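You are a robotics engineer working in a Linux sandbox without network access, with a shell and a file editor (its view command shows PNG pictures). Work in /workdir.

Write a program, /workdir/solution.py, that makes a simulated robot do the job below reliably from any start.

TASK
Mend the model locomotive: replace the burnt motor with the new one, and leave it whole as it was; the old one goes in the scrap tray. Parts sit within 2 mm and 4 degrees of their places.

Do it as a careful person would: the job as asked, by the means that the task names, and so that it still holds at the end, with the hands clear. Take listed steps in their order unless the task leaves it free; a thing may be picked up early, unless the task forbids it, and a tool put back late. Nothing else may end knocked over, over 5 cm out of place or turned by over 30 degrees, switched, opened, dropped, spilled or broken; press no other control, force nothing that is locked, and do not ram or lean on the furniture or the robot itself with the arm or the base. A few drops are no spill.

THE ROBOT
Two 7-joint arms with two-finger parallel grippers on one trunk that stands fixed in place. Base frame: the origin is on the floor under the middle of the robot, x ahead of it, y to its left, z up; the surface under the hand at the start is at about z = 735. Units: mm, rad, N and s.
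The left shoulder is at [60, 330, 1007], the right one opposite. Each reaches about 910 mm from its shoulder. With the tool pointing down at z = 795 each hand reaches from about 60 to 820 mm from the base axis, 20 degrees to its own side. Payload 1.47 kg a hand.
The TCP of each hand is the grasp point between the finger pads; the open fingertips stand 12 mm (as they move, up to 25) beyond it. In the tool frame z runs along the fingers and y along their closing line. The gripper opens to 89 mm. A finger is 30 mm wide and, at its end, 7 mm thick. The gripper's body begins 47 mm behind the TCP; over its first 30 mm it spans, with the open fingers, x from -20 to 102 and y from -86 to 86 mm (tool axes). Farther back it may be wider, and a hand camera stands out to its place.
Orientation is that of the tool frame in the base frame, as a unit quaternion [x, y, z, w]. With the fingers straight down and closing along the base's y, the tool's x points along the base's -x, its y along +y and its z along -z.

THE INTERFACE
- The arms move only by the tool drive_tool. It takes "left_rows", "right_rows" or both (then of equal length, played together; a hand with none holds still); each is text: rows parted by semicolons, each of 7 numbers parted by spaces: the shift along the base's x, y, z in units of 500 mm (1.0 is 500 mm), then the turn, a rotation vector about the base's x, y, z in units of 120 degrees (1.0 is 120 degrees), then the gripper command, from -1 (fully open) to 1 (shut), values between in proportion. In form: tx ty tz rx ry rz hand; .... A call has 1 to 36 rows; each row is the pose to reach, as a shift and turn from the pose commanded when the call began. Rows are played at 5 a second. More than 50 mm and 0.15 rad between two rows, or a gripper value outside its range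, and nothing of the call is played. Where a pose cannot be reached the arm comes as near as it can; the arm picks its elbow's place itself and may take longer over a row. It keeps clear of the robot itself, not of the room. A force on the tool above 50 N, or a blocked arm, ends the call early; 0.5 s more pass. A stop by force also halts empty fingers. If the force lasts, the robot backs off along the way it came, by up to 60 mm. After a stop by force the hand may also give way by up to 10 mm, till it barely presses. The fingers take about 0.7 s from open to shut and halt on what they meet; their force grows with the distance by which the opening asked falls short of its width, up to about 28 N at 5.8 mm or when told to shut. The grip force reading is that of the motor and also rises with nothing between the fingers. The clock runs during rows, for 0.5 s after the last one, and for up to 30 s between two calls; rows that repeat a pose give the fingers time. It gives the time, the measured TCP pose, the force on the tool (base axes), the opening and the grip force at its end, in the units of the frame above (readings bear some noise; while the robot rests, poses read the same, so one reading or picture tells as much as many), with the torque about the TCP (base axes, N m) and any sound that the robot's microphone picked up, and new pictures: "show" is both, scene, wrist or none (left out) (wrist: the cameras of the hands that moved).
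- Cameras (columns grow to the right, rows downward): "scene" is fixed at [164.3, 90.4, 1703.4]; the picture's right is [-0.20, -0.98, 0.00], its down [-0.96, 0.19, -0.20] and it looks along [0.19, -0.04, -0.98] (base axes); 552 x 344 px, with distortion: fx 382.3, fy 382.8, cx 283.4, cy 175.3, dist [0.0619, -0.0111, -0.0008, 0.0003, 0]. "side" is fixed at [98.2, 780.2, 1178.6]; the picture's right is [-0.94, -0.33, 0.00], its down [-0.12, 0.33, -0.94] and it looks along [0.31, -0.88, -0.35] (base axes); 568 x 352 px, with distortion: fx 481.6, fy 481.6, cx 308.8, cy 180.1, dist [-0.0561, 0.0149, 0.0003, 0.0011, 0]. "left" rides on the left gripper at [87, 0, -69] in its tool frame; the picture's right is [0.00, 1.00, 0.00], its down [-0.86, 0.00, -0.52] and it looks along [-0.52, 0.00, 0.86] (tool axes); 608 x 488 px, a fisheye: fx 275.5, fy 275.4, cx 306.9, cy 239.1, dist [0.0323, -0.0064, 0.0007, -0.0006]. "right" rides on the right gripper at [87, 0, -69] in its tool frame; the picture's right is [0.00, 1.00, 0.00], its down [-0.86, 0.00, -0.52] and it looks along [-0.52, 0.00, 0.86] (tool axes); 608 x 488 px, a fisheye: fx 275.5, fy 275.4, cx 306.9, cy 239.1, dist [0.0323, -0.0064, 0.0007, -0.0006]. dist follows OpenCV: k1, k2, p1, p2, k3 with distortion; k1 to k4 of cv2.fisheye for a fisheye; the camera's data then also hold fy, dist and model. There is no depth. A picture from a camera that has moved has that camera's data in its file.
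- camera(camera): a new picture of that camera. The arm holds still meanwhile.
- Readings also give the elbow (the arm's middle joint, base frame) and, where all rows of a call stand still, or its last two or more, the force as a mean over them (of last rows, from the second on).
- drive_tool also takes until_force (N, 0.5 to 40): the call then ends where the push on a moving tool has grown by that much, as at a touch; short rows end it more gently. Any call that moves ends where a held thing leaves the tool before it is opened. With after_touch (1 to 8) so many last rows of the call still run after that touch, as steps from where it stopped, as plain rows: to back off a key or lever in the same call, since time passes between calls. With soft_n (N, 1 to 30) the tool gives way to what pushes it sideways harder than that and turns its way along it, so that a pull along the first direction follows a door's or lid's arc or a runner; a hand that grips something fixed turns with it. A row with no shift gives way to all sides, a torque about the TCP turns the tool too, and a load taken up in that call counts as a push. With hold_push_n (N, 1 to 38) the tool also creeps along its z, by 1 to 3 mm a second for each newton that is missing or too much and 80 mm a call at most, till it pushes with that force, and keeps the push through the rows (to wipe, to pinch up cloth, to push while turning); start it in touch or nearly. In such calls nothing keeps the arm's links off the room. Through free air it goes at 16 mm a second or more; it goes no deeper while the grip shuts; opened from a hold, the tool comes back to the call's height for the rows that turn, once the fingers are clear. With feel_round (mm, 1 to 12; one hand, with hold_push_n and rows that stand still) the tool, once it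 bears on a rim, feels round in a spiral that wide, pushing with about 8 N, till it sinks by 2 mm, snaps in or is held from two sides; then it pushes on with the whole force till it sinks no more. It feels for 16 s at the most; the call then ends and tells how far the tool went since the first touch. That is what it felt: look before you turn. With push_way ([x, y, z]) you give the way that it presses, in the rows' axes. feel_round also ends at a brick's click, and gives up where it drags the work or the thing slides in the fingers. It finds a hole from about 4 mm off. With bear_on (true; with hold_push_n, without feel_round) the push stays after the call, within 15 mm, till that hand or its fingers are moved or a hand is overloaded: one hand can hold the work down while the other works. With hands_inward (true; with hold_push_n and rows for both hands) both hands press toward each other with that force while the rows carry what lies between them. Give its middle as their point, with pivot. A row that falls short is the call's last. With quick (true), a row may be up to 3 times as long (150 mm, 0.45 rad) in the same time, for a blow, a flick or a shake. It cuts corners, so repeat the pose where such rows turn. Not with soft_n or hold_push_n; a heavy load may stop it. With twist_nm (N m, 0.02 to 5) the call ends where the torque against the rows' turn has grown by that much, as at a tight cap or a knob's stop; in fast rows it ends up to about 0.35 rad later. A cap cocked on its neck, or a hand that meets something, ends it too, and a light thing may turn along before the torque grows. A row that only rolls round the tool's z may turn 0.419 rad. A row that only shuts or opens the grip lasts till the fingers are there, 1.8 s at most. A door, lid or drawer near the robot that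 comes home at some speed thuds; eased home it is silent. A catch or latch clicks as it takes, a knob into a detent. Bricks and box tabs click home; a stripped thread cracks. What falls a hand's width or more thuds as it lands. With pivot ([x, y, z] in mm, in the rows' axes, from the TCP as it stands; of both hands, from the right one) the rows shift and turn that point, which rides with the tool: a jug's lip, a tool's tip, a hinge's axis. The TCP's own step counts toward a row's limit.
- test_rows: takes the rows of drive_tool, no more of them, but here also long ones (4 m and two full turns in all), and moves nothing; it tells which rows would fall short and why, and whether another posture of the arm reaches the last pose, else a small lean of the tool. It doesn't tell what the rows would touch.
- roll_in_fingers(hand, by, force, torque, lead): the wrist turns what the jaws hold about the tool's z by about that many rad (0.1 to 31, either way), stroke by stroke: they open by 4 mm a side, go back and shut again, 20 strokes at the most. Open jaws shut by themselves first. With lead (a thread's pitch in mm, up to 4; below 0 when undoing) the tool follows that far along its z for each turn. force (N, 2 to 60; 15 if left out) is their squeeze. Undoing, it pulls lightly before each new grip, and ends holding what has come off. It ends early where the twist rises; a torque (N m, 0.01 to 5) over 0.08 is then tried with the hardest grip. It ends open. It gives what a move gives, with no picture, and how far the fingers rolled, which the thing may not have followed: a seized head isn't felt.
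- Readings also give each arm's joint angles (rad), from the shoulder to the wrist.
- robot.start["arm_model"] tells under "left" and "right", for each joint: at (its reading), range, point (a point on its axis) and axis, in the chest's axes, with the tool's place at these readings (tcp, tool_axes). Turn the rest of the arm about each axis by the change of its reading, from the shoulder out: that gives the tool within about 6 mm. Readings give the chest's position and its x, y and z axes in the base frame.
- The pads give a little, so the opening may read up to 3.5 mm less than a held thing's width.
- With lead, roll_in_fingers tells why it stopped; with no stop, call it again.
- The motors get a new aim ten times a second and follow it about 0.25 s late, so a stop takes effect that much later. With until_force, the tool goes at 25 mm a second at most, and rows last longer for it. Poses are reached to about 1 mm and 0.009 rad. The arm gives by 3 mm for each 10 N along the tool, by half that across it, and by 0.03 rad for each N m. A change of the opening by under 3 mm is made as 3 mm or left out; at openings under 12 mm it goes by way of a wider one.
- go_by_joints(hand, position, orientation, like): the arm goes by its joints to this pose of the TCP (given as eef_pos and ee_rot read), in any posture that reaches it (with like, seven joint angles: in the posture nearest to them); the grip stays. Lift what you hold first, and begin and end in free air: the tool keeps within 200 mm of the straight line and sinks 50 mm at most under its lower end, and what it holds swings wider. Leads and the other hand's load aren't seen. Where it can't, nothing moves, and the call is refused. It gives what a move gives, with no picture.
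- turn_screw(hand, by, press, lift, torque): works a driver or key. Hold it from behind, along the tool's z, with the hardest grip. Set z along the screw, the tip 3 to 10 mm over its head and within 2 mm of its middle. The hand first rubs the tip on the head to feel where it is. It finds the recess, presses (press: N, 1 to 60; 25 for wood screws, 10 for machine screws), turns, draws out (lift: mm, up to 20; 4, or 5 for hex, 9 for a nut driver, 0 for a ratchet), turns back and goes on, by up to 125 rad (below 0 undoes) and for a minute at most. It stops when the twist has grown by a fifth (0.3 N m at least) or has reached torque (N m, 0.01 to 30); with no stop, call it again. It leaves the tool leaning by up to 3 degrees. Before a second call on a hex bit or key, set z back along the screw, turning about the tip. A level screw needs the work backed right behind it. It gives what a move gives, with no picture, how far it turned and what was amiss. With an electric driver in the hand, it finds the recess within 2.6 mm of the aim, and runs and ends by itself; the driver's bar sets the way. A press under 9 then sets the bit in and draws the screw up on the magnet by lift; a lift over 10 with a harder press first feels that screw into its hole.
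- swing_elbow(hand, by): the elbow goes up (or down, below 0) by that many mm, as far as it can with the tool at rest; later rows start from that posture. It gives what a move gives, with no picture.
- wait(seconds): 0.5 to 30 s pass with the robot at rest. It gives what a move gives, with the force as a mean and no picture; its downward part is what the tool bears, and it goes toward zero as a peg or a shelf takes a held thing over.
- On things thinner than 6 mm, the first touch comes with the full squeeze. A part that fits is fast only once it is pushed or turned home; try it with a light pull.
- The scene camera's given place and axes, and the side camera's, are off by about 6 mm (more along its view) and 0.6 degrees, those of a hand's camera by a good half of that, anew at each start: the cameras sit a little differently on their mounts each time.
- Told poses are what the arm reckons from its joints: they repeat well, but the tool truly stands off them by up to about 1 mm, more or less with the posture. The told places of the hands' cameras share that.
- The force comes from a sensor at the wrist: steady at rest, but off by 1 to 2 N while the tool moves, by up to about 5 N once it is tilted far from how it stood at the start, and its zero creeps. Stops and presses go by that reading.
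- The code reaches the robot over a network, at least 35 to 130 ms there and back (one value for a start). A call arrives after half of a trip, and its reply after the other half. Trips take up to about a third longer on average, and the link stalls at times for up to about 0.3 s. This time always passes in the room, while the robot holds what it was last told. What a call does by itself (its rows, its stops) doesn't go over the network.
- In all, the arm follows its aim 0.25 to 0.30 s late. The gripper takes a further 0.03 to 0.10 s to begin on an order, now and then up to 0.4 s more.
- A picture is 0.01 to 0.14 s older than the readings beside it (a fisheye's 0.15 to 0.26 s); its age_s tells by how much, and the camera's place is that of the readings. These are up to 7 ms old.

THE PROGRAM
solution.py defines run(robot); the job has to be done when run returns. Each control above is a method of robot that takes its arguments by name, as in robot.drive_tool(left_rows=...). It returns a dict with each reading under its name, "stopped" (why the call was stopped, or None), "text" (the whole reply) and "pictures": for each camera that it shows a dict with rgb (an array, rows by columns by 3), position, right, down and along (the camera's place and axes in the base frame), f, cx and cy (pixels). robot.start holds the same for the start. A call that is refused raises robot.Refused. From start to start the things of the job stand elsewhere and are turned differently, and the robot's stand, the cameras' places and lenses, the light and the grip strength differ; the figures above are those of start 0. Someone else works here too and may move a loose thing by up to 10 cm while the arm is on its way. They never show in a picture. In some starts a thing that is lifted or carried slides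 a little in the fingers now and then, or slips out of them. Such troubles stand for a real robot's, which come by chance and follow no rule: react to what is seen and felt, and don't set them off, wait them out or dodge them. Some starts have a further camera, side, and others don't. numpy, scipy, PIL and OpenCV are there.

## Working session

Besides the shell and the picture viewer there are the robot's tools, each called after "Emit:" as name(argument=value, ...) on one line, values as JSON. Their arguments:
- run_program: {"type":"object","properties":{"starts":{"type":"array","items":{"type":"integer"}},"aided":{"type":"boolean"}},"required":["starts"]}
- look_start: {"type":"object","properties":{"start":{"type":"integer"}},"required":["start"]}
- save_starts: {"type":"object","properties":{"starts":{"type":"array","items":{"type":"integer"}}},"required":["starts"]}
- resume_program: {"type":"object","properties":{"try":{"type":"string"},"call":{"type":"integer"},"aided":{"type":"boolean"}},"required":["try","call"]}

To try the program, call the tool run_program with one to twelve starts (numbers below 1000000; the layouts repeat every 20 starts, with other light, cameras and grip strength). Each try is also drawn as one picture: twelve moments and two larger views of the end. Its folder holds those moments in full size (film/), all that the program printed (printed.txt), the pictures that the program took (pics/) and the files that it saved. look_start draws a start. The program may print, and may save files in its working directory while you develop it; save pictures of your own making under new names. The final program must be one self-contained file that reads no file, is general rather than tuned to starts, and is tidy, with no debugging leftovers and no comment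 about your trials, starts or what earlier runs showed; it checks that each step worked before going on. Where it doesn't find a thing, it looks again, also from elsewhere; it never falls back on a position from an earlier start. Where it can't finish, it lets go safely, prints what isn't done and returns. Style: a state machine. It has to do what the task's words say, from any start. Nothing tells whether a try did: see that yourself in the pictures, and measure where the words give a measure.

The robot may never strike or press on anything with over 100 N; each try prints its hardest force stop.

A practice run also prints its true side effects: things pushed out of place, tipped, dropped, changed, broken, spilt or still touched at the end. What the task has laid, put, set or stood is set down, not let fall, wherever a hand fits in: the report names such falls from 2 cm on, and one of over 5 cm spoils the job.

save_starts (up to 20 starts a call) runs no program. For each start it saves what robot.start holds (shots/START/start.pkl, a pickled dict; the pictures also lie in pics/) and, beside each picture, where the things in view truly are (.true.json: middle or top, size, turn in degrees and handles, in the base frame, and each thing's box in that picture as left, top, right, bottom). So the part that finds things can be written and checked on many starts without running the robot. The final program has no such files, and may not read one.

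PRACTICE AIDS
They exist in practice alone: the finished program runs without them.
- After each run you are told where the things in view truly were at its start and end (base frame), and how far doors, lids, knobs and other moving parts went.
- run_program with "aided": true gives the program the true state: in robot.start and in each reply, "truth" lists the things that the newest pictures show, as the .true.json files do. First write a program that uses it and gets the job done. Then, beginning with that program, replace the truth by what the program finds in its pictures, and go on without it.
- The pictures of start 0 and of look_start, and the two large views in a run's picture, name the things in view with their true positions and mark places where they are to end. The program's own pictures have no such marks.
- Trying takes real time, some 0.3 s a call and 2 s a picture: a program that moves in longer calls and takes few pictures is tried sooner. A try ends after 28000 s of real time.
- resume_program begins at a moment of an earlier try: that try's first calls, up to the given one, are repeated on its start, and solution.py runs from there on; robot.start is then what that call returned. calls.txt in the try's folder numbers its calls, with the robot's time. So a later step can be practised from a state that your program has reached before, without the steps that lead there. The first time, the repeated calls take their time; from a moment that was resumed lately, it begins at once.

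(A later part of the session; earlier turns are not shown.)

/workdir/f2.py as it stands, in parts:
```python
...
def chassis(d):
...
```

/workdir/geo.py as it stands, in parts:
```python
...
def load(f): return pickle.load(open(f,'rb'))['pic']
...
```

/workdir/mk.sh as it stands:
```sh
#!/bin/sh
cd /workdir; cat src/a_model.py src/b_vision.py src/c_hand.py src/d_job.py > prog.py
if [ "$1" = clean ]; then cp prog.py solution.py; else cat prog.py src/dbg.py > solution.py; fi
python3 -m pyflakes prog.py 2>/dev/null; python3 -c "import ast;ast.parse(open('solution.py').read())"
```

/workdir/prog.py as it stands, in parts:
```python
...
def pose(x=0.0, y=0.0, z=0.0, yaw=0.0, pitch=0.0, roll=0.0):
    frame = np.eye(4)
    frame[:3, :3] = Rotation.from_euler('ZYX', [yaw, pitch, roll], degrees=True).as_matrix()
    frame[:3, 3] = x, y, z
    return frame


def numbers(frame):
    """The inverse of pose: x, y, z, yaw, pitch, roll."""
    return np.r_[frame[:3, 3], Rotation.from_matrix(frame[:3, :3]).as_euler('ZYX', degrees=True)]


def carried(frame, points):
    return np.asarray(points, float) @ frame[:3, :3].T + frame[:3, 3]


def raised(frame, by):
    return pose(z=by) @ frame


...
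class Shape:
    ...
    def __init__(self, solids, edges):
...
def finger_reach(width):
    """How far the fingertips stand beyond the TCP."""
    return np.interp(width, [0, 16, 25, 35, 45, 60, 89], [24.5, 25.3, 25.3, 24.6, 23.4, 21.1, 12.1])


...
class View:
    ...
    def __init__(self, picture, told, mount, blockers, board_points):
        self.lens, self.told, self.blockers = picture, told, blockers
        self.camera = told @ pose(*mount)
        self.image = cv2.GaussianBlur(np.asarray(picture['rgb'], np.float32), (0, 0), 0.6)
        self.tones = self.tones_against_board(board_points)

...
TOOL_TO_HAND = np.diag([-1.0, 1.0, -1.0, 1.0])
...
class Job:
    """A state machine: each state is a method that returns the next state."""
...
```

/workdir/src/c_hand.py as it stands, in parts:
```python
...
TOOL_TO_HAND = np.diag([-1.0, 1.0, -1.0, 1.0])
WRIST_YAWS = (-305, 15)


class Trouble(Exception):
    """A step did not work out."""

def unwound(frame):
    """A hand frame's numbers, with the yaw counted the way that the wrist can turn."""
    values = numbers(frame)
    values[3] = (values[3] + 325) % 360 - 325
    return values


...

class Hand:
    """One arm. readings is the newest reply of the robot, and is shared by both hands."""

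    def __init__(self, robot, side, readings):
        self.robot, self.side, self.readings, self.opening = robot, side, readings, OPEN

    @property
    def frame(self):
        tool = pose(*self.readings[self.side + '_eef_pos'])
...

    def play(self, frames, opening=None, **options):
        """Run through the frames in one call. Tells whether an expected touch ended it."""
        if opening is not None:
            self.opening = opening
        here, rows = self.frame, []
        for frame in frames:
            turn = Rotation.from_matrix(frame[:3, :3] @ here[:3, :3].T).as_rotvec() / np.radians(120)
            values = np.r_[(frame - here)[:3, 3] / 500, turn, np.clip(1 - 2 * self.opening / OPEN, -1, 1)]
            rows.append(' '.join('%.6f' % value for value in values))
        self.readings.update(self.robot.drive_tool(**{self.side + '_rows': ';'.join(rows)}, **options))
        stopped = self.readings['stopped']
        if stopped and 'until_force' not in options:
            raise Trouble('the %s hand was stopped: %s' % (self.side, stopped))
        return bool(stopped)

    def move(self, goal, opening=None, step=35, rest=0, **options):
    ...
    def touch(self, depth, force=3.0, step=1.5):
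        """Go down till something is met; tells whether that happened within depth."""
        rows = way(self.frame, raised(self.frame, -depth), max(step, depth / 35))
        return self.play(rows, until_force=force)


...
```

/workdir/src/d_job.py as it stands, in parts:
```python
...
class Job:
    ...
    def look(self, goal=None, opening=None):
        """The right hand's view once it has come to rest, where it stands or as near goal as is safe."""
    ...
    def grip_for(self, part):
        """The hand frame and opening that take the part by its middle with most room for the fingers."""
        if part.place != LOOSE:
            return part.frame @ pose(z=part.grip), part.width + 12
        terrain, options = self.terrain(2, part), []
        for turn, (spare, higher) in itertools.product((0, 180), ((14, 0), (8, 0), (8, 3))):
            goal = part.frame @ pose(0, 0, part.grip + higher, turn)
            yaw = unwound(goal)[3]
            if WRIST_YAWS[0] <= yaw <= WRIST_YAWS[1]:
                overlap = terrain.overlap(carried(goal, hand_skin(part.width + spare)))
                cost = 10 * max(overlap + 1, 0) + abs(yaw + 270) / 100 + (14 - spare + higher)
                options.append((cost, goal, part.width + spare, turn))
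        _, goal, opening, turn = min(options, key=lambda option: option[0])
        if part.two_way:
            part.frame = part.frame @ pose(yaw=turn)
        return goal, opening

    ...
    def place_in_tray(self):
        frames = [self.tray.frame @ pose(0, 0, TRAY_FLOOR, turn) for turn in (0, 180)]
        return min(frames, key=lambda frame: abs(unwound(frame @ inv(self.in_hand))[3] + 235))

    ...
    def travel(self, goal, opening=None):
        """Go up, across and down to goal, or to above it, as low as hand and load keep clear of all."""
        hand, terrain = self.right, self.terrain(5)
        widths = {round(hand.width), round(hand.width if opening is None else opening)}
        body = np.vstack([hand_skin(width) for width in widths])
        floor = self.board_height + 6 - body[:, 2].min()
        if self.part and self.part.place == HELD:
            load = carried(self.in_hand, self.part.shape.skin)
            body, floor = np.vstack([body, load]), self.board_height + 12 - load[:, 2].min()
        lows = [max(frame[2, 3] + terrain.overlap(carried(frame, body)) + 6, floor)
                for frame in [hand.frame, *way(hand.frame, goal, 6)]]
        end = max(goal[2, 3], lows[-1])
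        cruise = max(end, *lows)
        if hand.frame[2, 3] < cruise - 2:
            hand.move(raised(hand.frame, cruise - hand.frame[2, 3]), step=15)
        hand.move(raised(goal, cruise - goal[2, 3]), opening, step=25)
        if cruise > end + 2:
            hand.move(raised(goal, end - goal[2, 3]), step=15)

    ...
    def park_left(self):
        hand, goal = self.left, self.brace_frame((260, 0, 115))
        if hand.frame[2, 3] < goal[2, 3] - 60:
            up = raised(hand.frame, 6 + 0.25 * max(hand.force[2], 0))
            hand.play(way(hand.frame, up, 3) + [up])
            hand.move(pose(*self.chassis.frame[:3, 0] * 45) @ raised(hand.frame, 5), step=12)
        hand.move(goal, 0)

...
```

Emit:
run_program(starts=[2,3,4,5,6,7], aided=true)

```text
start 2: the program ran to its end; ended at 148 s after 96 calls; force stops 0; side effects: none; picture: runs/018_start2/film.png
truly, at the start (base frame, mm): new motor middle [469.0, -49.0, 754.0], turned 96.0 degrees; locomotive shell middle [400.0, 15.0, 790.0], turned -90.0 degrees; scrap tray top [307.0, 53.0, 748.0], turned 93.0 degrees; locomotive chassis middle [400.0, 15.0, 770.0], turned -90.0 degrees; locomotive leaflet middle [617.0, 15.0, 877.0], turned -90.0 degrees; scrap tray middle [307.0, 53.0, 756.0], turned 93.0 degrees; cream project board middle [460.0, 15.0, 749.0], turned -90.0 degrees
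truly, at the end (base frame, mm): new motor middle [469.0, -49.0, 754.0], turned 96.0 degrees; bridge weight middle [396.0, 15.0, 782.0], turned -89.0 degrees; decoder board middle [395.0, 15.0, 793.0], turned -89.0 degrees; locomotive shell middle [312.0, -119.0, 765.0], turned -90.0 degrees; scrap tray top [307.0, 53.0, 748.0], turned 93.0 degrees; blue lead middle [490.0, 421.0, 737.0]; locomotive chassis middle [398.0, 15.0, 772.0], turned -89.0 degrees; scrap tray middle [307.0, 53.0, 756.0], turned 93.0 degrees; yellow lead middle [575.0, 421.0, 737.0]; cream project board middle [460.0, 15.0, 749.0], turned -90.0 degrees; locomotive leaflet middle [617.0, 15.0, 877.0], turned -90.0 degrees; blue plug middle [470.0, 575.0, 741.0], turned -180.0 degrees; blue plug middle [510.0, 575.0, 741.0], turned -180.0 degrees; yellow plug middle [555.0, 575.0, 741.0], turned -180.0 degrees; yellow plug middle [595.0, 575.0, 741.0], turned -180.0 degrees
locate: the decoder is not in its seat
locate: the decoder is not in its seat
locate: the decoder is not in its seat
locate: the decoder is not in its seat
locate: the decoder is not in its seat
Not done: the new motor is not in place; the shell is not in place; the burnt motor is not in the scrap tray

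start 3: the program ran to its end; ended at 506 s after 374 calls; force stops 0; side effects: none; picture: runs/018_start3/film.png
truly, at the start (base frame, mm): new motor middle [240.0, -97.0, 754.0], turned 122.0 degrees; locomotive shell middle [400.0, -35.0, 790.0], turned -90.0 degrees; scrap tray top [285.0, 130.0, 748.0], turned -90.0 degrees; locomotive chassis middle [400.0, -35.0, 770.0], turned -90.0 degrees; locomotive leaflet middle [617.0, -35.0, 877.0], turned -90.0 degrees; cream project board middle [460.0, -35.0, 749.0], turned -90.0 degrees; scrap tray middle [285.0, 130.0, 756.0], turned -90.0 degrees; blue lead middle [490.0, 371.0, 737.0]
truly, at the end (base frame, mm): new motor middle [400.0, -36.0, 775.0], turned 92.0 degrees; locomotive shell middle [400.0, -36.0, 790.0], turned -89.0 degrees; burnt motor middle [285.0, 129.0, 758.0], turned -89.0 degrees; scrap tray top [285.0, 130.0, 748.0], turned -90.0 degrees; scrap tray middle [285.0, 130.0, 756.0], turned -90.0 degrees; blue lead middle [490.0, 371.0, 737.0]; locomotive chassis middle [400.0, -36.0, 770.0], turned -89.0 degrees; yellow lead middle [575.0, 371.0, 737.0]; cream project board middle [460.0, -35.0, 749.0], turned -90.0 degrees; blue plug middle [470.0, 525.0, 741.0], turned -180.0 degrees; blue plug middle [510.0, 525.0, 741.0], turned -180.0 degrees; locomotive leaflet middle [617.0, -35.0, 877.0], turned -90.0 degrees; yellow plug middle [555.0, 525.0, 741.0], turned -180.0 degrees; yellow plug middle [595.0, 525.0, 741.0], turned -180.0 degrees
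The locomotive is mended.

start 4: the program ran to its end; ended at 468 s after 331 calls; force stops 0; side effects: none; picture: runs/018_start4/film.png
truly, at the start (base frame, mm): new motor middle [334.0, -136.0, 754.0], turned 168.0 degrees; locomotive shell middle [400.0, 15.0, 790.0], turned -90.0 degrees; scrap tray top [285.0, 180.0, 748.0], turned -90.0 degrees; scrap tray middle [285.0, 180.0, 756.0], turned -90.0 degrees; locomotive chassis middle [400.0, 15.0, 770.0], turned -90.0 degrees; locomotive leaflet middle [617.0, 15.0, 877.0], turned -90.0 degrees; cream project board middle [460.0, 15.0, 749.0], turned -90.0 degrees; blue lead middle [490.0, 421.0, 737.0]; yellow lead middle [575.0, 421.0, 737.0]
truly, at the end (base frame, mm): new motor middle [401.0, 14.0, 775.0], turned 91.0 degrees; locomotive shell middle [401.0, 14.0, 790.0], turned -90.0 degrees; burnt motor middle [285.0, 179.0, 758.0], turned -90.0 degrees; scrap tray top [285.0, 180.0, 748.0], turned -90.0 degrees; scrap tray middle [285.0, 180.0, 756.0], turned -90.0 degrees; blue lead middle [490.0, 421.0, 737.0]; locomotive chassis middle [401.0, 14.0, 770.0], turned -90.0 degrees; yellow lead middle [575.0, 421.0, 737.0]; cream project board middle [460.0, 15.0, 749.0], turned -90.0 degrees; blue plug middle [470.0, 575.0, 741.0], turned -180.0 degrees; blue plug middle [510.0, 575.0, 741.0], turned -180.0 degrees; locomotive leaflet middle [617.0, 15.0, 877.0], turned -90.0 degrees; yellow plug middle [555.0, 575.0, 741.0], turned -180.0 degrees; yellow plug middle [595.0, 575.0, 741.0], turned -180.0 degrees
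The locomotive is mended.

start 5: the program ran to its end; ended at 513 s after 366 calls; force stops 0; side effects: none; picture: runs/018_start5/film.png
truly, at the start (base frame, mm): new motor middle [329.0, 25.0, 754.0], turned -43.0 degrees; locomotive shell middle [400.0, 15.0, 790.0], turned -90.0 degrees; scrap tray top [285.0, 180.0, 748.0], turned -90.0 degrees; locomotive leaflet middle [617.0, 15.0, 877.0], turned -90.0 degrees; scrap tray middle [285.0, 180.0, 756.0], turned -90.0 degrees; locomotive chassis middle [400.0, 15.0, 770.0], turned -90.0 degrees; cream project board middle [460.0, 15.0, 749.0], turned -90.0 degrees; blue lead middle [490.0, 421.0, 737.0]; yellow lead middle [575.0, 421.0, 737.0]
truly, at the end (base frame, mm): new motor middle [400.0, 14.0, 775.0], turned -89.0 degrees; locomotive shell middle [400.0, 14.0, 790.0], turned -89.0 degrees; burnt motor middle [286.0, 180.0, 758.0], turned -90.0 degrees; scrap tray top [285.0, 180.0, 748.0], turned -90.0 degrees; scrap tray middle [285.0, 180.0, 756.0], turned -90.0 degrees; blue lead middle [490.0, 421.0, 737.0]; locomotive chassis middle [400.0, 14.0, 770.0], turned -89.0 degrees; yellow lead middle [575.0, 421.0, 737.0]; cream project board middle [460.0, 15.0, 749.0], turned -90.0 degrees; blue plug middle [470.0, 575.0, 741.0], turned -180.0 degrees; blue plug middle [510.0, 575.0, 741.0], turned -180.0 degrees; locomotive leaflet middle [617.0, 15.0, 877.0], turned -90.0 degrees; yellow plug middle [555.0, 575.0, 741.0], turned -180.0 degrees; yellow plug middle [595.0, 575.0, 741.0], turned -180.0 degrees
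carry: the right hand was stopped: stopped in row 6 (right hand): the held thing left the tool; the commanded pose is now the measured one
The locomotive is mended.

start 6: the program ran to its end; ended at 142 s after 96 calls; force stops 0; side effects: none; picture: runs/018_start6/film.png
truly, at the start (base frame, mm): new motor middle [437.0, -114.0, 754.0], turned 135.0 degrees; locomotive shell middle [450.0, 65.0, 790.0], turned -90.0 degrees; scrap tray top [358.0, 101.0, 748.0], turned -94.0 degrees; locomotive chassis middle [450.0, 65.0, 770.0], turned -90.0 degrees; blue lead middle [540.0, 471.0, 737.0]; yellow lead middle [625.0, 471.0, 737.0]; locomotive leaflet middle [667.0, 65.0, 877.0], turned -90.0 degrees; cream project board middle [510.0, 65.0, 749.0], turned -90.0 degrees; scrap tray middle [358.0, 101.0, 756.0], turned -94.0 degrees; blue plug middle [520.0, 624.0, 741.0], turned 180.0 degrees; blue plug middle [560.0, 624.0, 741.0], turned -180.0 degrees; yellow plug middle [605.0, 624.0, 741.0], turned -180.0 degrees; yellow plug middle [645.0, 624.0, 741.0], turned 180.0 degrees
truly, at the end (base frame, mm): new motor middle [437.0, -114.0, 754.0], turned 135.0 degrees; bridge weight middle [446.0, 65.0, 782.0], turned -89.0 degrees; decoder board middle [445.0, 65.0, 793.0], turned -89.0 degrees; locomotive shell middle [361.0, -69.0, 765.0], turned -91.0 degrees; scrap tray top [358.0, 101.0, 748.0], turned -94.0 degrees; blue lead middle [540.0, 471.0, 737.0]; locomotive chassis middle [448.0, 65.0, 772.0], turned -89.0 degrees; scrap tray middle [358.0, 101.0, 756.0], turned -94.0 degrees; yellow lead middle [625.0, 471.0, 737.0]; cream project board middle [510.0, 65.0, 749.0], turned -90.0 degrees; locomotive leaflet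 middle [667.0, 65.0, 877.0], turned -90.0 degrees; blue plug middle [520.0, 624.0, 741.0], turned 180.0 degrees; blue plug middle [560.0, 624.0, 741.0], turned -180.0 degrees; yellow plug middle [605.0, 624.0, 741.0], turned -180.0 degrees; yellow plug middle [645.0, 624.0, 741.0], turned 180.0 degrees
locate: the decoder is not in its seat
locate: the decoder is not in its seat
locate: the decoder is not in its seat
locate: the decoder is not in its seat
locate: the decoder is not in its seat
Not done: the new motor is not in place; the shell is not in place; the burnt motor is not in the scrap tray

start 7: the program ran to its end; ended at 149 s after 98 calls; force stops 0; side effects: none; picture: runs/018_start7/film.png
truly, at the start (base frame, mm): new motor middle [395.0, -47.0, 754.0], turned 45.0 degrees; locomotive shell middle [450.0, 115.0, 790.0], turned -90.0 degrees; scrap tray top [335.0, 280.0, 748.0], turned -90.0 degrees; blue lead middle [540.0, 521.0, 737.0]; locomotive leaflet middle [667.0, 115.0, 877.0], turned -90.0 degrees; locomotive chassis middle [450.0, 115.0, 770.0], turned -90.0 degrees; scrap tray middle [335.0, 280.0, 756.0], turned -90.0 degrees; yellow lead middle [625.0, 521.0, 737.0]; cream project board middle [510.0, 115.0, 749.0], turned -90.0 degrees; blue plug middle [520.0, 675.0, 741.0], turned -180.0 degrees; blue plug middle [560.0, 675.0, 741.0], turned -180.0 degrees; yellow plug middle [605.0, 675.0, 741.0], turned -180.0 degrees; yellow plug middle [645.0, 675.0, 741.0], turned -180.0 degrees
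truly, at the end (base frame, mm): new motor middle [395.0, -47.0, 754.0], turned 45.0 degrees; bridge weight middle [446.0, 116.0, 782.0], turned -88.0 degrees; decoder board middle [445.0, 116.0, 793.0], turned -88.0 degrees; locomotive shell middle [361.0, 119.0, 765.0], turned -90.0 degrees; scrap tray top [335.0, 280.0, 748.0], turned -90.0 degrees; scrap tray middle [335.0, 280.0, 756.0], turned -90.0 degrees; blue lead middle [540.0, 521.0, 737.0]; locomotive chassis middle [448.0, 116.0, 772.0], turned -88.0 degrees; yellow lead middle [625.0, 521.0, 737.0]; cream project board middle [510.0, 115.0, 749.0], turned -90.0 degrees; locomotive leaflet middle [667.0, 115.0, 877.0], turned -90.0 degrees; blue plug middle [520.0, 675.0, 741.0], turned -180.0 degrees; blue plug middle [560.0, 675.0, 741.0], turned -180.0 degrees; yellow plug middle [605.0, 675.0, 741.0], turned -180.0 degrees; yellow plug middle [645.0, 675.0, 741.0], turned -180.0 degrees
locate: the decoder is not in its seat
locate: the decoder is not in its seat
locate: the decoder is not in its seat
locate: the decoder is not in its seat
locate: the decoder is not in its seat
Not done: the new motor is not in place; the shell is not in place; the burnt motor is not in the scrap tray
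```

```bash
cd /workdir; cat > seg.sh <<'EOF'
#!/bin/sh
# seg.sh run 'start pattern' nth 'end pattern' : compact segment of a log
cd /workdir; awk -v a="$2" -v n="${3:-1}" -v b="${4:-STATE}" '{ if (f && $0 ~ b) exit; if ($0 ~ a) {c++; if (c==n) f=1}; if (f) print }' runs/$1/log.txt | grep -v TRUTH | sed 's/ mount *$//; s/ e \[[^]]*\]//; '"${KEEP:-s/ T \[[^]]*\]//; s/ L-*[0-9.]*//;}"' s/  */ /g; s/\[ /[/g; s/ \]/]/g; s/stopped in row.*much as.*/TOUCH/' | cut -c1-${5:-130}
EOF
for s in 2 7; do KEEP=' ' ./seg.sh 018_start$s 'STATE grip shell' 1 'STATE set_down'; done; grep TRUTH runs/018_start2/log.txt | tail -3 | cut -c1-300
```

```text
STATE grip shell t=52.0
 28 r n3 [400.4 77.4 840. -270.3 0.2 -0.] F [-0.4 -0.1 -0.2] T [0.01, -0.07, 0.0] w 44.8 L-0.3 
 29 r n2 [399.7 77.5 840.5 -269.7 0. 0.] F [0.1 -0.2 -0.3] T [0.03, 0.02, 0.0] w 44.8 L-0.2 
 30 r n12 [400.4 77.2 799.6 -269.8 0.1 -0.1] F [-0.2 -0.5 -0.4] T [0.08, -0.03, -0.01] w 44.8 L-0.7 until_force
 31 r n3 [400.3 77.3 799.8 -269.8 0. 0.] F [0. -0.3 0.2] T [0.06, -0.03, 0.0] w 30.4 L-0.4 
STATE pull_off shell t=59.2
 32 l n7 [399.7 168.7 799.4 -0.2 0.2 -47.9] F [-0.1 -0.8 -0.3] T [0.06, -0.01, 0.0] w 0.0 L-0.3 
 33 l n6 [400.2 124.1 795.4 0.4 0.2 -47.9] F [0. -0.6 -0.2] T [0.04, 0.0, -0.01] w 0.0 L-0.2 
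 34 l n10 [400.2 124.1 790. 0.3 0.1 -47.9] F [-0.3 -0.7 0.] T [0.06, -0.04, 0.03] w 0.0 L0.0 TOUCH
 35 l n4 [400.2 124.2 789.8 0.2 -0.1 -48.3] F [-2.2 1.9 12.3] T [-0.08, 0.07, 0.01] w 0.0 L12.3 hold_push_n push_way
 36 r n3 [400.2 77.2 799.7 -269.8 0. 0.] F [1.4 0.5 -2.6] T [0.1, -0.06, -0.05] w 30.4 L12.5 
 37 r n3 [400.5 77.1 799.8 -269.8 0. 0.] F [-1.6 -1.3 -5.7] T [0.08, -0.07, -0.03] w 30.4 L12.2 
 38 r n3 [400.6 76.9 799.8 -269.8 0.1 -0.1] F [0.7 -0.1 -9.5] T [0.04, -0.08, -0.07] w 30.4 L12.2 
 39 r n3 [400.6 76.5 799.8 -269.8 0.2 -0.1] F [1.3 -0.5 -11.4] T [-0.06, -0.12, -0.08] w 30.4 L12.1 
 40 r n3 [400.8 76.6 799.8 -269.8 0.3 0.] F [0.7 -0.7 -13.] T [-0.13, -0.08, -0.08] w 30.4 L11.9 
 41 r n3 [400.8 76.6 800.1 -269.8 0.3 0.] F [1. -1.3 -14.6] T [-0.1, -0.12, -0.09] w 30.4 L12.6 
 42 r n3 [400.8 76.7 800.3 -269.8 0.3 0.] F [1.1 -0.9 -14.7] T [-0.18, -0.13, -0.09] w 30.4 L13.0 
 43 r n3 [402.7 77.5 811.7 -269.9 -0.4 -0.2] F [-0.9 -3.3 -1.5] T [0.07, 0.04, -0.11] w 30.4 L11.5 heard: pop
 44 l n4 [400.8 123.6 793.8 0.4 0. -47.9] F [0.1 -0.5 -0.4] T [0.01, 0.01, -0.02] w 0.0 L-0.4 
 45 l n4 [400.3 168.7 799.6 0.3 -0. -48.] F [-0.1 -0.4 -0.6] T [-0.02, -0.01, 0.0] w 0.0 L-0.6 
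 46 l n5 [399.9 293.5 900.5 0.4 -0.1 -48.] F [0.1 -0.6 -0.3] T [0.03, 0.0, -0.01] w 0.0 L-0.3 
STATE carry shell t=82.0
 47 r n2 [402. 76.4 838. -269.8 0. 0.] F [-0.2 -0.2 -0.4] T [0.06, -0.03, 0.0] w 30.4 L-0.4 
 48 r n7 [310.8 -56.2 837.4 -269.8 -0.1 -0.1] F [-0.5 -0.5 -1.] T [0.1, -0.07, 0.0] w 30.4 L-0.4 
 49 r n4 [312.6 -56. 785.6 -269.8 0. 0.] F [0. -0.3 -0.3] T [0.08, 0.01, 0.0] w 30.4 L-0.5 
STATE grip shell t=52.2
 28 r n3 [450.4 177.3 839.6 -270. -0.2 0.] F [-0.3 0. 0.4] T [0.0, -0.05, 0.0] w 44.0 L-0.1 
 29 r n2 [450.3 177. 839.6 -269.9 -0.2 -0.] F [-0.3 -0.2 0.2] T [0.02, -0.05, -0.01] w 44.0 L-0.1 
 30 r n12 [450.1 176.3 799.4 -270.4 0.4 -0.1] F [-0.4 0.1 0.] T [-0.03, -0.07, 0.0] w 44.0 L0.0 until_force
 31 r n3 [450. 176.3 799.4 -270.4 0.4 -0.1] F [-0.1 0.2 0.1] T [-0.01, -0.04, 0.01] w 30.3 L-0.1 
STATE pull_off shell t=59.4
 32 l n7 [450.4 268.9 798.4 0. 0. -48.2] F [-0.1 0.3 -0.2] T [-0.05, -0.05, 0.01] w 0.0 L-0.2 
 33 l n6 [449.9 223.1 795.2 -0.1 -0. -47.6] F [-0.1 0.1 -0.2] T [-0.03, -0.04, 0.01] w 0.0 L-0.2 
 34 l n10 [450.1 223.4 789. 0. 0. -47.6] F [-0.1 0.2 0.] T [-0.02, -0.05, 0.02] w 0.0 L0.0 TOUCH
 35 l n4 [450.1 223.5 788.8 -0.3 0. -48.] F [-3.4 1.4 12.7] T [-0.17, 0.01, 0.01] w 0.0 L12.7 hold_push_n push_way
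 36 r n3 [450. 176.1 799.4 -270.4 0.2 -0.1] F [1.1 1. -2.3] T [0.01, -0.04, -0.01] w 30.3 L12.8 
 37 r n3 [450.1 176.1 799.4 -270.5 0.3 -0.] F [-1.8 0.1 -4.5] T [0.03, -0.06, -0.04] w 30.3 L12.6 
 38 r n3 [450.3 176. 799.4 -270.5 0.2 -0.1] F [0.6 1.3 -8.1] T [0.06, -0.03, -0.03] w 30.3 L12.5 
 39 r n3 [450.3 176.2 799.5 -270.5 0.5 -0.2] F [0.8 -0.9 -10.4] T [-0.05, -0.05, -0.02] w 30.3 L12.5 
 40 r n3 [450.3 175.9 799.5 -270.5 0.5 -0.2] F [1.8 0.8 -13.3] T [-0.06, -0.07, -0.06] w 30.3 L12.5 
 41 r n3 [450.8 176. 799.6 -270.4 0.7 -0.1] F [0.4 0. -13.7] T [-0.11, -0.08, 0.0] w 30.3 L11.9 
 42 r n3 [450.7 175.7 799.6 -270.5 0.8 -0.] F [0.7 0.5 -15.3] T [-0.11, -0.11, -0.01] w 30.3 L11.7 
 43 r n3 [451.1 175.5 799.8 -270.4 0.8 -0.] F [0.1 1.2 -16.4] T [-0.12, -0.12, 0.0] w 30.3 L12.2 
 44 r n3 [451.1 175.5 799.8 -270.4 0.8 -0.] F [0. 1.4 -16.4] T [-0.12, -0.08, 0.02] w 30.3 L12.2 
 45 r n3 [453.4 177.5 812.7 -270.6 0.2 -0.3] F [-2.9 -4.4 -1.4] T [0.07, 0.04, -0.08] w 30.3 L10.1 heard: pop
 46 l n4 [450.5 223.9 793.8 0. 0. -47.6] F [-0.2 0. -0.2] T [-0.02, -0.06, 0.02] w 0.0 L-0.2 
 47 l n4 [450.5 269.1 798.7 -0.1 -0. -47.6] F [-0.1 0.1 -0.2] T [-0.03, -0.05, 0.01] w 0.0 L-0.2 
 48 l n5 [449.9 392.8 900.4 -0.2 0.1 -48.2] F [0. 0.5 -0.5] T [-0.09, -0.04, 0.0] w 0.0 L-0.5 
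STATE carry shell t=84.5
 49 r n2 [451.4 177.2 838.2 -270.4 0.3 -0.2] F [-0.4 -0.1 -0.3] T [0.01, -0.08, 0.0] w 30.3 L-0.2 
 50 r n4 [361.8 178.8 836.7 -270. 0.3 0.3] F [-0.3 0.1 -0.2] T [0.0, -0.05, 0.0] w 30.3 L-0.2 
 51 r n4 [362.5 178.6 787.7 -270. 0.7 -0.2] F [0. -0.4 0.1] T [0.07, 0.0, -0.01] w 30.3 L-0.2 
  TRUTH new[469, -49, 754] y96.0 t0 bridge[396, 15, 782] y-89.0 t10 decoder[395, 15, 793] y-89.0 t10 shell[312, -119, 765] y-90.0 t0 chassis[398, 15, 772] y-89.0 t10 tray[307, 53, 756] y93.0 t0
  TRUTH new[469, -49, 754] y96.0 t0 bridge[396, 15, 782] y-89.0 t10 decoder[395, 15, 793] y-89.0 t10 shell[312, -119, 765] y-90.0 t0 chassis[398, 15, 772] y-89.0 t10 tray[307, 53, 756] y93.0 t0
  TRUTH new[469, -49, 754] y96.0 t0 bridge[396, 15, 782] y-89.0 t10 decoder[395, 15, 793] y-89.0 t10 shell[312, -119, 765] y-90.0 t0 chassis[398, 15, 772] y-89.0 t10 tray[307, 53, 756] y93.0 t0
```

```bash
cd /workdir; for r in 017_start0 017_start1 018_start2 018_start3 018_start4 018_start5 018_start6 018_start7; do echo -n "$r: "; for p in shell decoder burnt; do ./seg.sh $r "STATE pull_off $p" 1 | grep ' r n' | sed 's/.*F \[\([^]]*\)\].*/\1/' | awk 'BEGIN{m=0}{if($3<m)m=$3}END{printf "%s ", m}'; done; grep "heard: snap" runs/$r/log.txt | sed 's/.*F \[\([^]]*\)\].*/\1/' | awk '{printf " snap %s", $3}'; grep TRUTH runs/$r/log.txt | grep -o 'chassis\[[^]]*\] y[-0-9.]* t[0-9]*' | awk '{print $NF}' | uniq | tr '\n' ' '; echo; done; python3 - <<'EOF'
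import pickle
s=pickle.load(open('shots/0/start.pkl','rb'))
for side in ('left','right'):
    print(side,[ (j['at'],j['range']) for j in s['arm_model'][side]['joints']] if 'joints' in s['arm_model'][side] else s['arm_model'][side].keys())
import glob
print([int(d.split('/')[1]) for d in glob.glob('shots/*/start.pkl') if 'side' in pickle.load(open(d,'rb'))['pictures']])
EOF
sed -n 26,30p runs/018_start2/calls.txt | cut -c1-100; ls runs/012_start0/pics | head -5; ls runs/012_start0/pics | grep side | head
```

```text
017_start0: -15. -2.2 -11.1  snap 6.9 snap 25.6t0 
017_start1: -19.3 -0.5 -11.  snap 7. snap 23.1t0 
018_start2: -14.7 0 0 t0 t10 
018_start3: -13.1 0 -6.  snap 13.1 snap 17.5t0 
018_start4: -15. -2.6 -8.5  snap 11.5 snap 17.t0 
018_start5: -11.6 -2.4 -11.6  snap 9.9 snap 23.1t0 
018_start6: -15.9 0 0 t0 t10 
018_start7: -16.4 0 0 t0 t10 
left dict_keys(['at', 'range', 'point', 'axis', 'slides', 'tcp', 'tool_axes'])
right dict_keys(['at', 'range', 'point', 'axis', 'slides', 'tcp', 'tool_axes'])
[3, 8, 5, 17, 9, 2, 11, 13, 6, 14, 19, 7, 0, 10, 18, 15, 12, 16, 4, 1]
26 50.5 s drive_tool
27 52.0 s drive_tool
28 53.4 s drive_tool
29 54.5 s drive_tool
30 57.5 s drive_tool
000_left.json
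000_left.png
000_right.json
000_right.png
000_scene.json
000_side.json
000_side.png
```

```bash
cd /workdir; python3 - <<'EOF'
import pickle
s=pickle.load(open('shots/0/start.pkl','rb'))
for side in ('left','right'):
    print(side,s['arm_model'][side]['at'],s['arm_model'][side]['range'])
EOF
cat > exp.sh <<'EOF'
#!/bin/sh
# exp.sh file.py : solution.py = prog + dbg + experiment (which redefines run)
cd /workdir; ./mk.sh; cat res.py $1 >> solution.py
EOF
chmod +x exp.sh
cat > res.py <<'EOF'


def resumed(robot, mount, things, bracket=None):
    """A Job in the state saved in a view pickle."""
    job = Job.__new__(Job)
    start = dict(robot.start)
    class R:
        pass
    pics = start.get('pictures') or {}
    if 'right' not in pics:
        robot.start.update(robot.drive_tool(right_rows='0 0 0 0 0 0 %f' % (1 - 2 * min(89, start['right_gripper_width']) / 89), show='wrist'))
    job.__init__(robot)
    job.mount = np.array(mount)
    for t in [job.chassis, job.tray, *job.parts]:
        f, pl = things[t.name]
        t.frame, t.place = (None if f is None else pose(*f)), pl
    job.left.opening = 0
    return job
EOF
cat > st.py <<'EOF'
import pickle,sys
from prog import *
d=pickle.load(open(sys.argv[1],'rb'))
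print('MOUNT =',[round(float(v),3) for v in d['mount']])
print('THINGS =',{k:(None if f is None else [round(float(v),2) for v in numbers(f)],p) for k,(f,p) in d['things'].items()})
EOF
grep -n "STATE locate shell" -A6 runs/018_start2/log.txt | cut -c1-120 | head -8
```

```text
left [0.60947, -0.24766, -0.40684, 2.16211, -0.10315, 1.20916, -2.89079] [[-3.05433, 3.05433], [-2.02458, 2.05949], [-3.05433, 3.05433], [-0.05236, 3.15905], [-3.05433, 3.05433], [-1.65806, 3.10669], [-3.05433, 3.05433]]
right [0.79203, -0.1405, -0.27663, 1.971, -0.03944, 1.30603, -2.61293] [[-3.05433, 3.05433], [-2.02458, 2.05949], [-3.05433, 3.05433], [-0.05236, 3.15905], [-3.05433, 3.05433], [-1.65806, 3.10669], [-3.05433, 3.05433]]
48:STATE locate shell t=47.5 mount 
49-    26 r n7 [ 400.6   26.4  844.6 -269.8    0.     0. ] e [-0.9 -0.4 -0.1  0.1  0.   0. ] F [ 0.3 -0.2  0.4] T [0.04,
50-    27 r n4 [ 400.4   26.3  845.1 -269.8   -0.1   -0.1] e [-0.1  0.2  0.5  0.  -0.1 -0.1] F [ 0.  -0.3  0.4] T [0.06,
51-  TRUTH new[469, -49, 754] y96.0 t0 shell[400, 15, 790] y-90.0 t0 chassis[400, 15, 770] y-90.0 t0 tray[307, 53, 756] 
52-  FIT v9 h43 [400.2  15.1 768.9  90.1   0.1  -0. ] chg [-0.2 -0.  -0.  -0.   0.1 -0. ] sup 0.62 slack 5 1.5
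53-STATE grip shell t=52.0 mount 
54-    28 r n3 [ 400.4   77.4  840.  -270.3    0.2   -0. ] e [ 0.3 -0.2 -0.2 -0.4  0.2 -0. ] F [-0.4 -0.1 -0.2] T [0.01,
```

```bash
cd /workdir; (python3 st.py runs/018_start2/v009.pkl; cat <<'EOF'
def run(robot):
    job = resumed(robot, MOUNT, THINGS)
    L, R, C = job.left, job.right, job.chassis.frame
    job.part = job.shell
    R.move(C @ pose(-40, 0, 200))
    def bf(x, z, th=62, w=50): return C @ pose(x, 0, z, 0, th) @ pose(z=finger_reach(w))
    L.move(C @ pose(260, 0, 160, 0, 0), 52)
    print(job.readings['left_joint angles'])
    L.move(bf(180, 90)); print(job.readings['left_joint angles'], job.readings['left_elbow'])
    L.move(bf(125, 45), 38)
    # look at the left hand from the robot's side and from above
    R.move(C @ pose(0, 0, 200, 90)); R.move(C @ pose(130, -10, 170, 0) @ pose(-60, 0, 0)); 
    job.look()
    robot.camera(camera='side'); robot.camera(camera='left')
EOF
) > x1.py; ./exp.sh x1.py
```

```text
(no output)
```

Emit:
resume_program(try="018_start2", call=27, aided=true)

```text
start 2: the program crashed; ended at 57 s after 3 calls; force stops 0; side effects: none; picture: runs/019_start2/film.png
truly, at the start (base frame, mm): new motor middle [469.0, -49.0, 754.0], turned 96.0 degrees; locomotive shell middle [400.0, 15.0, 790.0], turned -90.0 degrees; scrap tray top [307.0, 53.0, 748.0], turned 93.0 degrees; locomotive chassis middle [400.0, 15.0, 770.0], turned -90.0 degrees; locomotive leaflet middle [617.0, 15.0, 877.0], turned -90.0 degrees; scrap tray middle [307.0, 53.0, 756.0], turned 93.0 degrees; cream project board middle [460.0, 15.0, 749.0], turned -90.0 degrees
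truly, at the end (base frame, mm): new motor middle [469.0, -49.0, 754.0], turned 96.0 degrees; locomotive shell middle [400.0, 15.0, 790.0], turned -90.0 degrees; scrap tray top [307.0, 53.0, 748.0], turned 93.0 degrees; locomotive chassis middle [400.0, 15.0, 770.0], turned -90.0 degrees; blue lead middle [490.0, 421.0, 737.0]; cream project board middle [460.0, 15.0, 749.0], turned -90.0 degrees; scrap tray middle [307.0, 53.0, 756.0], turned 93.0 degrees; locomotive leaflet middle [617.0, 15.0, 877.0], turned -90.0 degrees; yellow lead middle [575.0, 421.0, 737.0]; blue plug middle [470.0, 575.0, 741.0], turned -180.0 degrees; blue plug middle [510.0, 575.0, 741.0], turned -180.0 degrees; yellow plug middle [555.0, 575.0, 741.0], turned -180.0 degrees; yellow plug middle [595.0, 575.0, 741.0], turned -180.0 degrees
Traceback (most recent call last):
  File "solution.py", line 1187, in run
    L.move(C @ pose(260, 0, 160, 0, 0), 52)
    ~~~~~~^^^^^^^^^^^^^^^^^^^^^^^^^^^^^^^^^
  File "solution.py", line 500, in move
    raise Trouble('the %s hand does not move' % self.side)
<run_path>.Trouble: the left hand does not move
```

```bash
cd /workdir; cat runs/019_start2/log.txt | cut -c1-250; sed -n 495,503p solution.py
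```

```text
    1 r n4 [ 400.4  -24.5  969.1 -270.2   -0.2   -0.2] e [ 0.2 -0.1  0.2 -0.3 -0.2 -0.2] F [-0.3  0.1  0.2] T [-0.01, -0.05, -0.01] w 88.8 L-0.5 
    2 l n18 [399.3 286.5 908.9 -70.8   0.  -35.3] e [ -1.5   0.9  -3.7  38.7 -18.3 -14. ] F [-1.4 -0.4 -0.2] T [0.04, -0.16, 0.0] w 52.0 L-0.2 
    3 l n18 [398.3 286.2 910.2 -71.3   0.6 -35.3] e [  1.5  -3.1 -11.2 112.1 -13.7 -41.1] F [-1.6 -0.6 -0.2] T [0.07, -0.18, -0.02] w 52.0 L-0.2 
    def move(self, goal, opening=None, step=35, rest=0, **options):
        while len(way(self.frame, goal, step)) > 22:
            before = self.frame
            self.play(way(before, goal, step)[:18], opening)
            if abs(unwound(self.frame) - unwound(before)).max() < 2:
                raise Trouble('the %s hand does not move' % self.side)
        touched = self.play(way(self.frame, goal, step) + [goal] * rest, opening, **options)
        miss = numbers(inv(goal) @ self.frame)
        if not touched and (norm(miss[:3]) > 8 or norm(miss[3:]) > 4):
```

```bash
cd /workdir; cat > ik.py <<'EOF'
import pickle
from prog import *
np.set_printoptions(precision=2,suppress=True,linewidth=200)
S=pickle.load(open('shots/2/start.pkl','rb'))
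def fk(side,q,S=S):
    m=S['arm_model'][side]; T=np.eye(4); pts=[]
    for a,p,ax,v in zip(m['at'],m['point'],m['axis'],q):
        pts.append(carried(T,p))
        R=np.eye(4); R[:3,:3]=Rotation.from_rotvec(np.array(ax)*(v-a)).as_matrix(); T=T@pose(*p)@R@inv(pose(*p))
    tool=pose(*m['tcp']); tool[:3,:3]=np.array(m['tool_axes']).T
    ch=pose(*S['chest position'])
    return ch@T@tool@TOOL_TO_HAND, carried(ch,pts)
def ik(side,goal,q0,w=0.3):
    m=S['arm_model'][side]; r=np.array(m['range'])
    def res(q):
        f=fk(side,q)[0]; return np.r_[f[:3,3]-goal[:3,3],Rotation.from_matrix(f[:3,:3]@goal[:3,:3].T).as_rotvec()*200,w*(q-q0)]
    s=least_squares(res,np.clip(q0,r[:,0]+.06,r[:,1]-.06),bounds=(r[:,0]+.05,r[:,1]-.05)); return s.x,norm(s.fun[:6])
if __name__=='__main__':
    q0=np.array(S['arm_model']['left']['at']); print(numbers(fk('left',q0)[0]),S['left_eef_pos'],q0); print(fk('left',q0)[1])
    for cx,cy in ((400,15),(400,-85),(500,115)):
        C=pose(cx,cy,769,90)
        print('old',*ik('left',C@pose(90,0,0,-90,0,-48)@pose(z=24.5),q0))
        for nm,g,j7 in (('upper',C@pose(45,0,13,0,62)@pose(z=24.5),1.5),('lower',C@pose(45,0,13,180,-55)@pose(z=24.5),-1.4)):
            q=q0.copy(); q[6]=j7; q,e=ik('left',g,q); print(nm,q,round(e,2),'elbow',fk('left',q)[1][3])
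EOF
python3 ik.py
```

```text
[ 366.9   137.5  1084.6     0.16   -0.05   -0.1 ] [366.9, 138.0, 1084.6] [ 1.07 -0.43 -0.4   2.09 -0.16  1.46 -2.42]
[[  59.9  329.8 1006.9]
 [  59.9  329.8 1006.9]
 [   0.2  437.6 1272.7]
 [  39.2  409.  1293.1]
 [ 309.6  188.1 1331.3]
 [ 309.6  188.1 1331.3]
 [ 366.7  137.8 1234.4]]
old [ 1.87 -1.01 -1.94  2.68 -0.48  0.21 -2.86] 0.001884736834046998
upper [ 2.32 -1.1  -2.3   2.17 -2.42 -0.49  0.63] 0.0 elbow [ 277.81  505.22 1108.67]
lower [ 0.17  0.68 -0.15  2.31 -1.61 -1.06 -2.96] 0.0 elbow [ 283.19  300.17 1201.52]
old [ 2.32 -0.94 -1.99  2.6  -0.27 -0.04 -2.81] 0.002264990672761357
upper [ 0.33  0.8  -0.06  2.23 -1.35 -1.1   0.14] 0.0 elbow [ 294.23  253.68 1173.95]
lower [ 0.39  0.7  -0.11  2.24 -1.4  -0.98 -2.88] 0.0 elbow [ 274.08  247.08 1196.36]
old [ 1.74 -1.3  -1.88  2.28 -0.66  0.69 -2.88] 0.0009682927738533888
upper [ 1.65 -1.9  -1.8   2.22 -1.04  0.93 -1.13] 0.0 elbow [132.91 598.76 902.3 ]
lower [ 0.01  0.9  -0.24  1.8  -1.88 -1.25 -2.69] 0.0 elbow [ 321.11  339.57 1149.34]
```

```bash
cd /workdir; (python3 st.py runs/018_start2/v009.pkl; cat <<'EOF'
def run(robot):
    job = resumed(robot, MOUNT, THINGS)
    L, R, C = job.left, job.right, job.chassis.frame
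    job.part = job.shell
    R.move(C @ pose(-40, 0, 200))
    def bf(x, z, th=62, w=50): return C @ pose(x, 0, z, 0, th) @ pose(z=finger_reach(w))
    def say(): print(job.readings['left_joint angles'], job.readings['left_elbow'])
    L.move(C @ pose(240, 0, 160, -90, 0), 52); say()
    L.move(C @ pose(240, 0, 160, 0, 0), 52); say()
    L.move(bf(200, 110)); say()
    L.move(bf(125, 45), 38); say()
    R.move(C @ pose(30, 0, 200, 0))
    job.look()
    robot.camera(camera='side'); robot.camera(camera='left')
EOF
) > x1.py; ./exp.sh x1.py
```

```text
(no output)
```

Emit:
resume_program(try="018_start2", call=27, aided=true)

```text
start 2: the program crashed; ended at 59 s after 4 calls; force stops 0; side effects: none; picture: runs/020_start2/film.png
truly, at the start (base frame, mm): new motor middle [469.0, -49.0, 754.0], turned 96.0 degrees; locomotive shell middle [400.0, 15.0, 790.0], turned -90.0 degrees; scrap tray top [307.0, 53.0, 748.0], turned 93.0 degrees; locomotive chassis middle [400.0, 15.0, 770.0], turned -90.0 degrees; locomotive leaflet middle [617.0, 15.0, 877.0], turned -90.0 degrees; scrap tray middle [307.0, 53.0, 756.0], turned 93.0 degrees; cream project board middle [460.0, 15.0, 749.0], turned -90.0 degrees
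truly, at the end (base frame, mm): new motor middle [469.0, -49.0, 754.0], turned 96.0 degrees; locomotive shell middle [400.0, 15.0, 790.0], turned -90.0 degrees; scrap tray top [307.0, 53.0, 748.0], turned 93.0 degrees; locomotive chassis middle [400.0, 15.0, 770.0], turned -90.0 degrees; cream project board middle [460.0, 15.0, 749.0], turned -90.0 degrees; scrap tray middle [307.0, 53.0, 756.0], turned 93.0 degrees; locomotive leaflet middle [617.0, 15.0, 877.0], turned -90.0 degrees; blue lead middle [490.0, 421.0, 737.0]; yellow lead middle [575.0, 421.0, 737.0]
[1.288, -0.67, -0.958, 2.485, -0.59, 1.154, -2.429] [57.0, 493.9, 1256.0]
Traceback (most recent call last):
  File "solution.py", line 1189, in run
    L.move(C @ pose(240, 0, 160, 0, 0), 52); say()
    ~~~~~~^^^^^^^^^^^^^^^^^^^^^^^^^^^^^^^^^
  File "solution.py", line 500, in move
    raise Trouble('the %s hand does not move' % self.side)
<run_path>.Trouble: the left hand does not move
```

```bash
cd /workdir; cat runs/020_start2/log.txt | cut -c1-150; python3 - <<'EOF'
from ik import *
q=np.array([1.288, -0.67, -0.958, 2.485, -0.59, 1.154, -2.429])
for d in (0,0.5,-0.5):
    qq=q.copy(); qq[6]+=d; print(d,numbers(fk('left',qq)[0]))
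q=np.array(S['arm_model']['right']['at'])
for d in (0,0.5,-0.5):
    qq=q.copy(); qq[6]+=d; print(d,numbers(fk('right',qq)[0]))
print(np.array(S['arm_model']['left']['axis']))
EOF
```

```text
    1 r n4 [ 400.4  -24.4  969.  -270.2   -0.1   -0.2] e [ 0.3 -0.1  0.1 -0.3 -0.1 -0.2] F [-0.3  0.1  0.2] T [-0.01, -0.05, -0.01] w 88.8 L-0.5 
    2 l n7 [400.4 255.1 929.6   0.   -0.1   0. ] e [ 0.6 -0.2  0.7 -0.1 -0.1  0. ] F [ 0.4  0.  -0.2] T [-0.02, 0.06, 0.01] w 52.0 L-0.2 
    3 l n18 [399.1 254.8 929.  -73.4  -0.1  -0.1] e [ 1.  -0.5 -0.3 57.9 -0.  -0. ] F [ 0.  -0.1 -0.1] T [0.02, 0.01, 0.0] w 52.0 L-0.1 
    4 l n18 [398.  254.4 929.8 -73.3   0.2   0. ] e [  1.1   1.3   0.9 131.1   0.1   0. ] F [ 0.4  0.3 -0.2] T [-0.04, 0.06, 0.0] w 52.0 L-0.2 
0 [400.45 255.12 929.64   0.06  -0.14  -0.02]
0.5 [400.46 255.16 929.64  28.71  -0.12  -0.08]
-0.5 [400.43 255.1  929.64 -28.59  -0.13   0.05]
0 [ 420.9  -193.   1018.8    -0.06   -0.03   -0.01]
0.5 [ 420.9  -193.01 1018.8   -28.71   -0.03    0.01]
-0.5 [ 420.89 -192.99 1018.8    28.58   -0.02   -0.02]
[[ 0.    0.   -1.  ]
 [ 0.87  0.48  0.  ]
 [ 0.2  -0.37 -0.91]
 [ 0.64  0.75 -0.16]
 [-0.75  0.66  0.11]
 [ 0.66  0.75 -0.  ]
 [-0.    0.    1.  ]]
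```

```bash
cd /workdir; python3 - <<'EOF'
p='src/c_hand.py'; s=open(p).read()
old=s[s.index("def unwound(frame):"):s.index("class Hand:")]
s=s.replace(old,"")
s=s.replace("WRIST_YAWS = (-305, 15)\n","MIDDLE_YAW, YAW_RANGE = {'left': 145, 'right': -145}, 160\n")
s=s.replace('''    def play(self, frames''','''    def unwound(self, frame):
        """A frame's numbers, with the yaw counted the way that this wrist can turn."""
        values, middle = numbers(frame), MIDDLE_YAW[self.side]
        values[3] = (values[3] - middle + 180) % 360 - 180 + middle
        return values

    def way(self, goal, step):
        """Frames from here to goal, at most step mm and 7.5 degrees apart."""
        first = self.unwound(self.frame)
        change = self.unwound(goal) - first
        count = max(1, int(np.ceil(max(norm(change[:3]) / step, abs(change[3:]).sum() / 7.5))))
        return [pose(*(first + change * k / count)) for k in range(1, count + 1)]

    def play(self, frames''')
s=s.replace('''        while len(way(self.frame, goal, step)) > 22:
            before = self.frame
            self.play(way(before, goal, step)[:18], opening)
            if abs(unwound(self.frame) - unwound(before)).max() < 2:
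                raise Trouble('the %s hand does not move' % self.side)
        touched = self.play(way(self.frame, goal, step) + [goal] * rest, opening, **options)''','''        while len(rows := self.way(goal, step)) > 22:
            self.play(rows[:18], opening)
            if len(self.way(goal, step)) >= len(rows):
                raise Trouble('the %s hand does not move' % self.side)
        touched = self.play(rows + [goal] * rest, opening, **options)''')
s=s.replace("rows = way(self.frame, raised(self.frame, -depth), max(step, depth / 35))","rows = self.way(raised(self.frame, -depth), max(step, depth / 35))")
open(p,'w').write(s)
p='src/d_job.py'; s=open(p).read()
s=s.replace("""            yaw = unwound(goal)[3]
            if WRIST_YAWS[0] <= yaw <= WRIST_YAWS[1]:""","""            yaw = self.right.unwound(goal)[3]
            if abs(yaw - MIDDLE_YAW['right']) <= YAW_RANGE:""")
s=s.replace("abs(unwound(frame @ inv","abs(self.right.unwound(frame @ inv")
s=s.replace("*way(hand.frame, goal, 6)]","*hand.way(goal, 6)]")
s=s.replace("hand.play(way(hand.frame, up, 3) + [up])","hand.play(hand.way(up, 3) + [up])")
open(p,'w').write(s)
p='src/dbg.py'; s=open(p).read()
s=s.replace("unwound(self.frame)","self.unwound(self.frame)")
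open(p,'w').write(s)
EOF
./exp.sh x1.py
```

```text
(no output)
```

Emit:
resume_program(try="018_start2", call=27)

```text
start 2: the program ran to its end; ended at 65 s after 9 calls; force stops 0; side effects: none; picture: runs/021_start2/film.png
truly, at the start (base frame, mm): new motor middle [469.0, -49.0, 754.0], turned 96.0 degrees; locomotive shell middle [400.0, 15.0, 790.0], turned -90.0 degrees; scrap tray top [307.0, 53.0, 748.0], turned 93.0 degrees; locomotive chassis middle [400.0, 15.0, 770.0], turned -90.0 degrees; locomotive leaflet middle [617.0, 15.0, 877.0], turned -90.0 degrees; scrap tray middle [307.0, 53.0, 756.0], turned 93.0 degrees; cream project board middle [460.0, 15.0, 749.0], turned -90.0 degrees
truly, at the end (base frame, mm): new motor middle [469.0, -49.0, 754.0], turned 96.0 degrees; locomotive shell middle [400.0, 15.0, 790.0], turned -90.0 degrees; scrap tray top [307.0, 53.0, 748.0], turned 93.0 degrees; locomotive chassis middle [400.0, 15.0, 770.0], turned -90.0 degrees; scrap tray middle [307.0, 53.0, 756.0], turned 93.0 degrees; cream project board middle [460.0, 15.0, 749.0], turned -90.0 degrees; locomotive leaflet middle [617.0, 15.0, 877.0], turned -90.0 degrees; blue lead middle [490.0, 421.0, 737.0]; yellow lead middle [575.0, 421.0, 737.0]; blue plug middle [470.0, 575.0, 741.0], turned -180.0 degrees; blue plug middle [510.0, 575.0, 741.0], turned -180.0 degrees
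[1.288, -0.67, -0.958, 2.485, -0.59, 1.154, -2.429] [57.0, 493.9, 1256.0]
[0.974, -0.489, -0.705, 2.512, -0.356, 1.044, -1.054] [30.8, 433.9, 1284.7]
[1.265, -1.031, -1.592, 2.63, 0.037, 0.782, -1.773] [34.0, 586.0, 1156.9]
[1.606, -1.08, -1.819, 2.69, 0.021, 0.424, -1.82] [120.0, 593.1, 1134.1]
```

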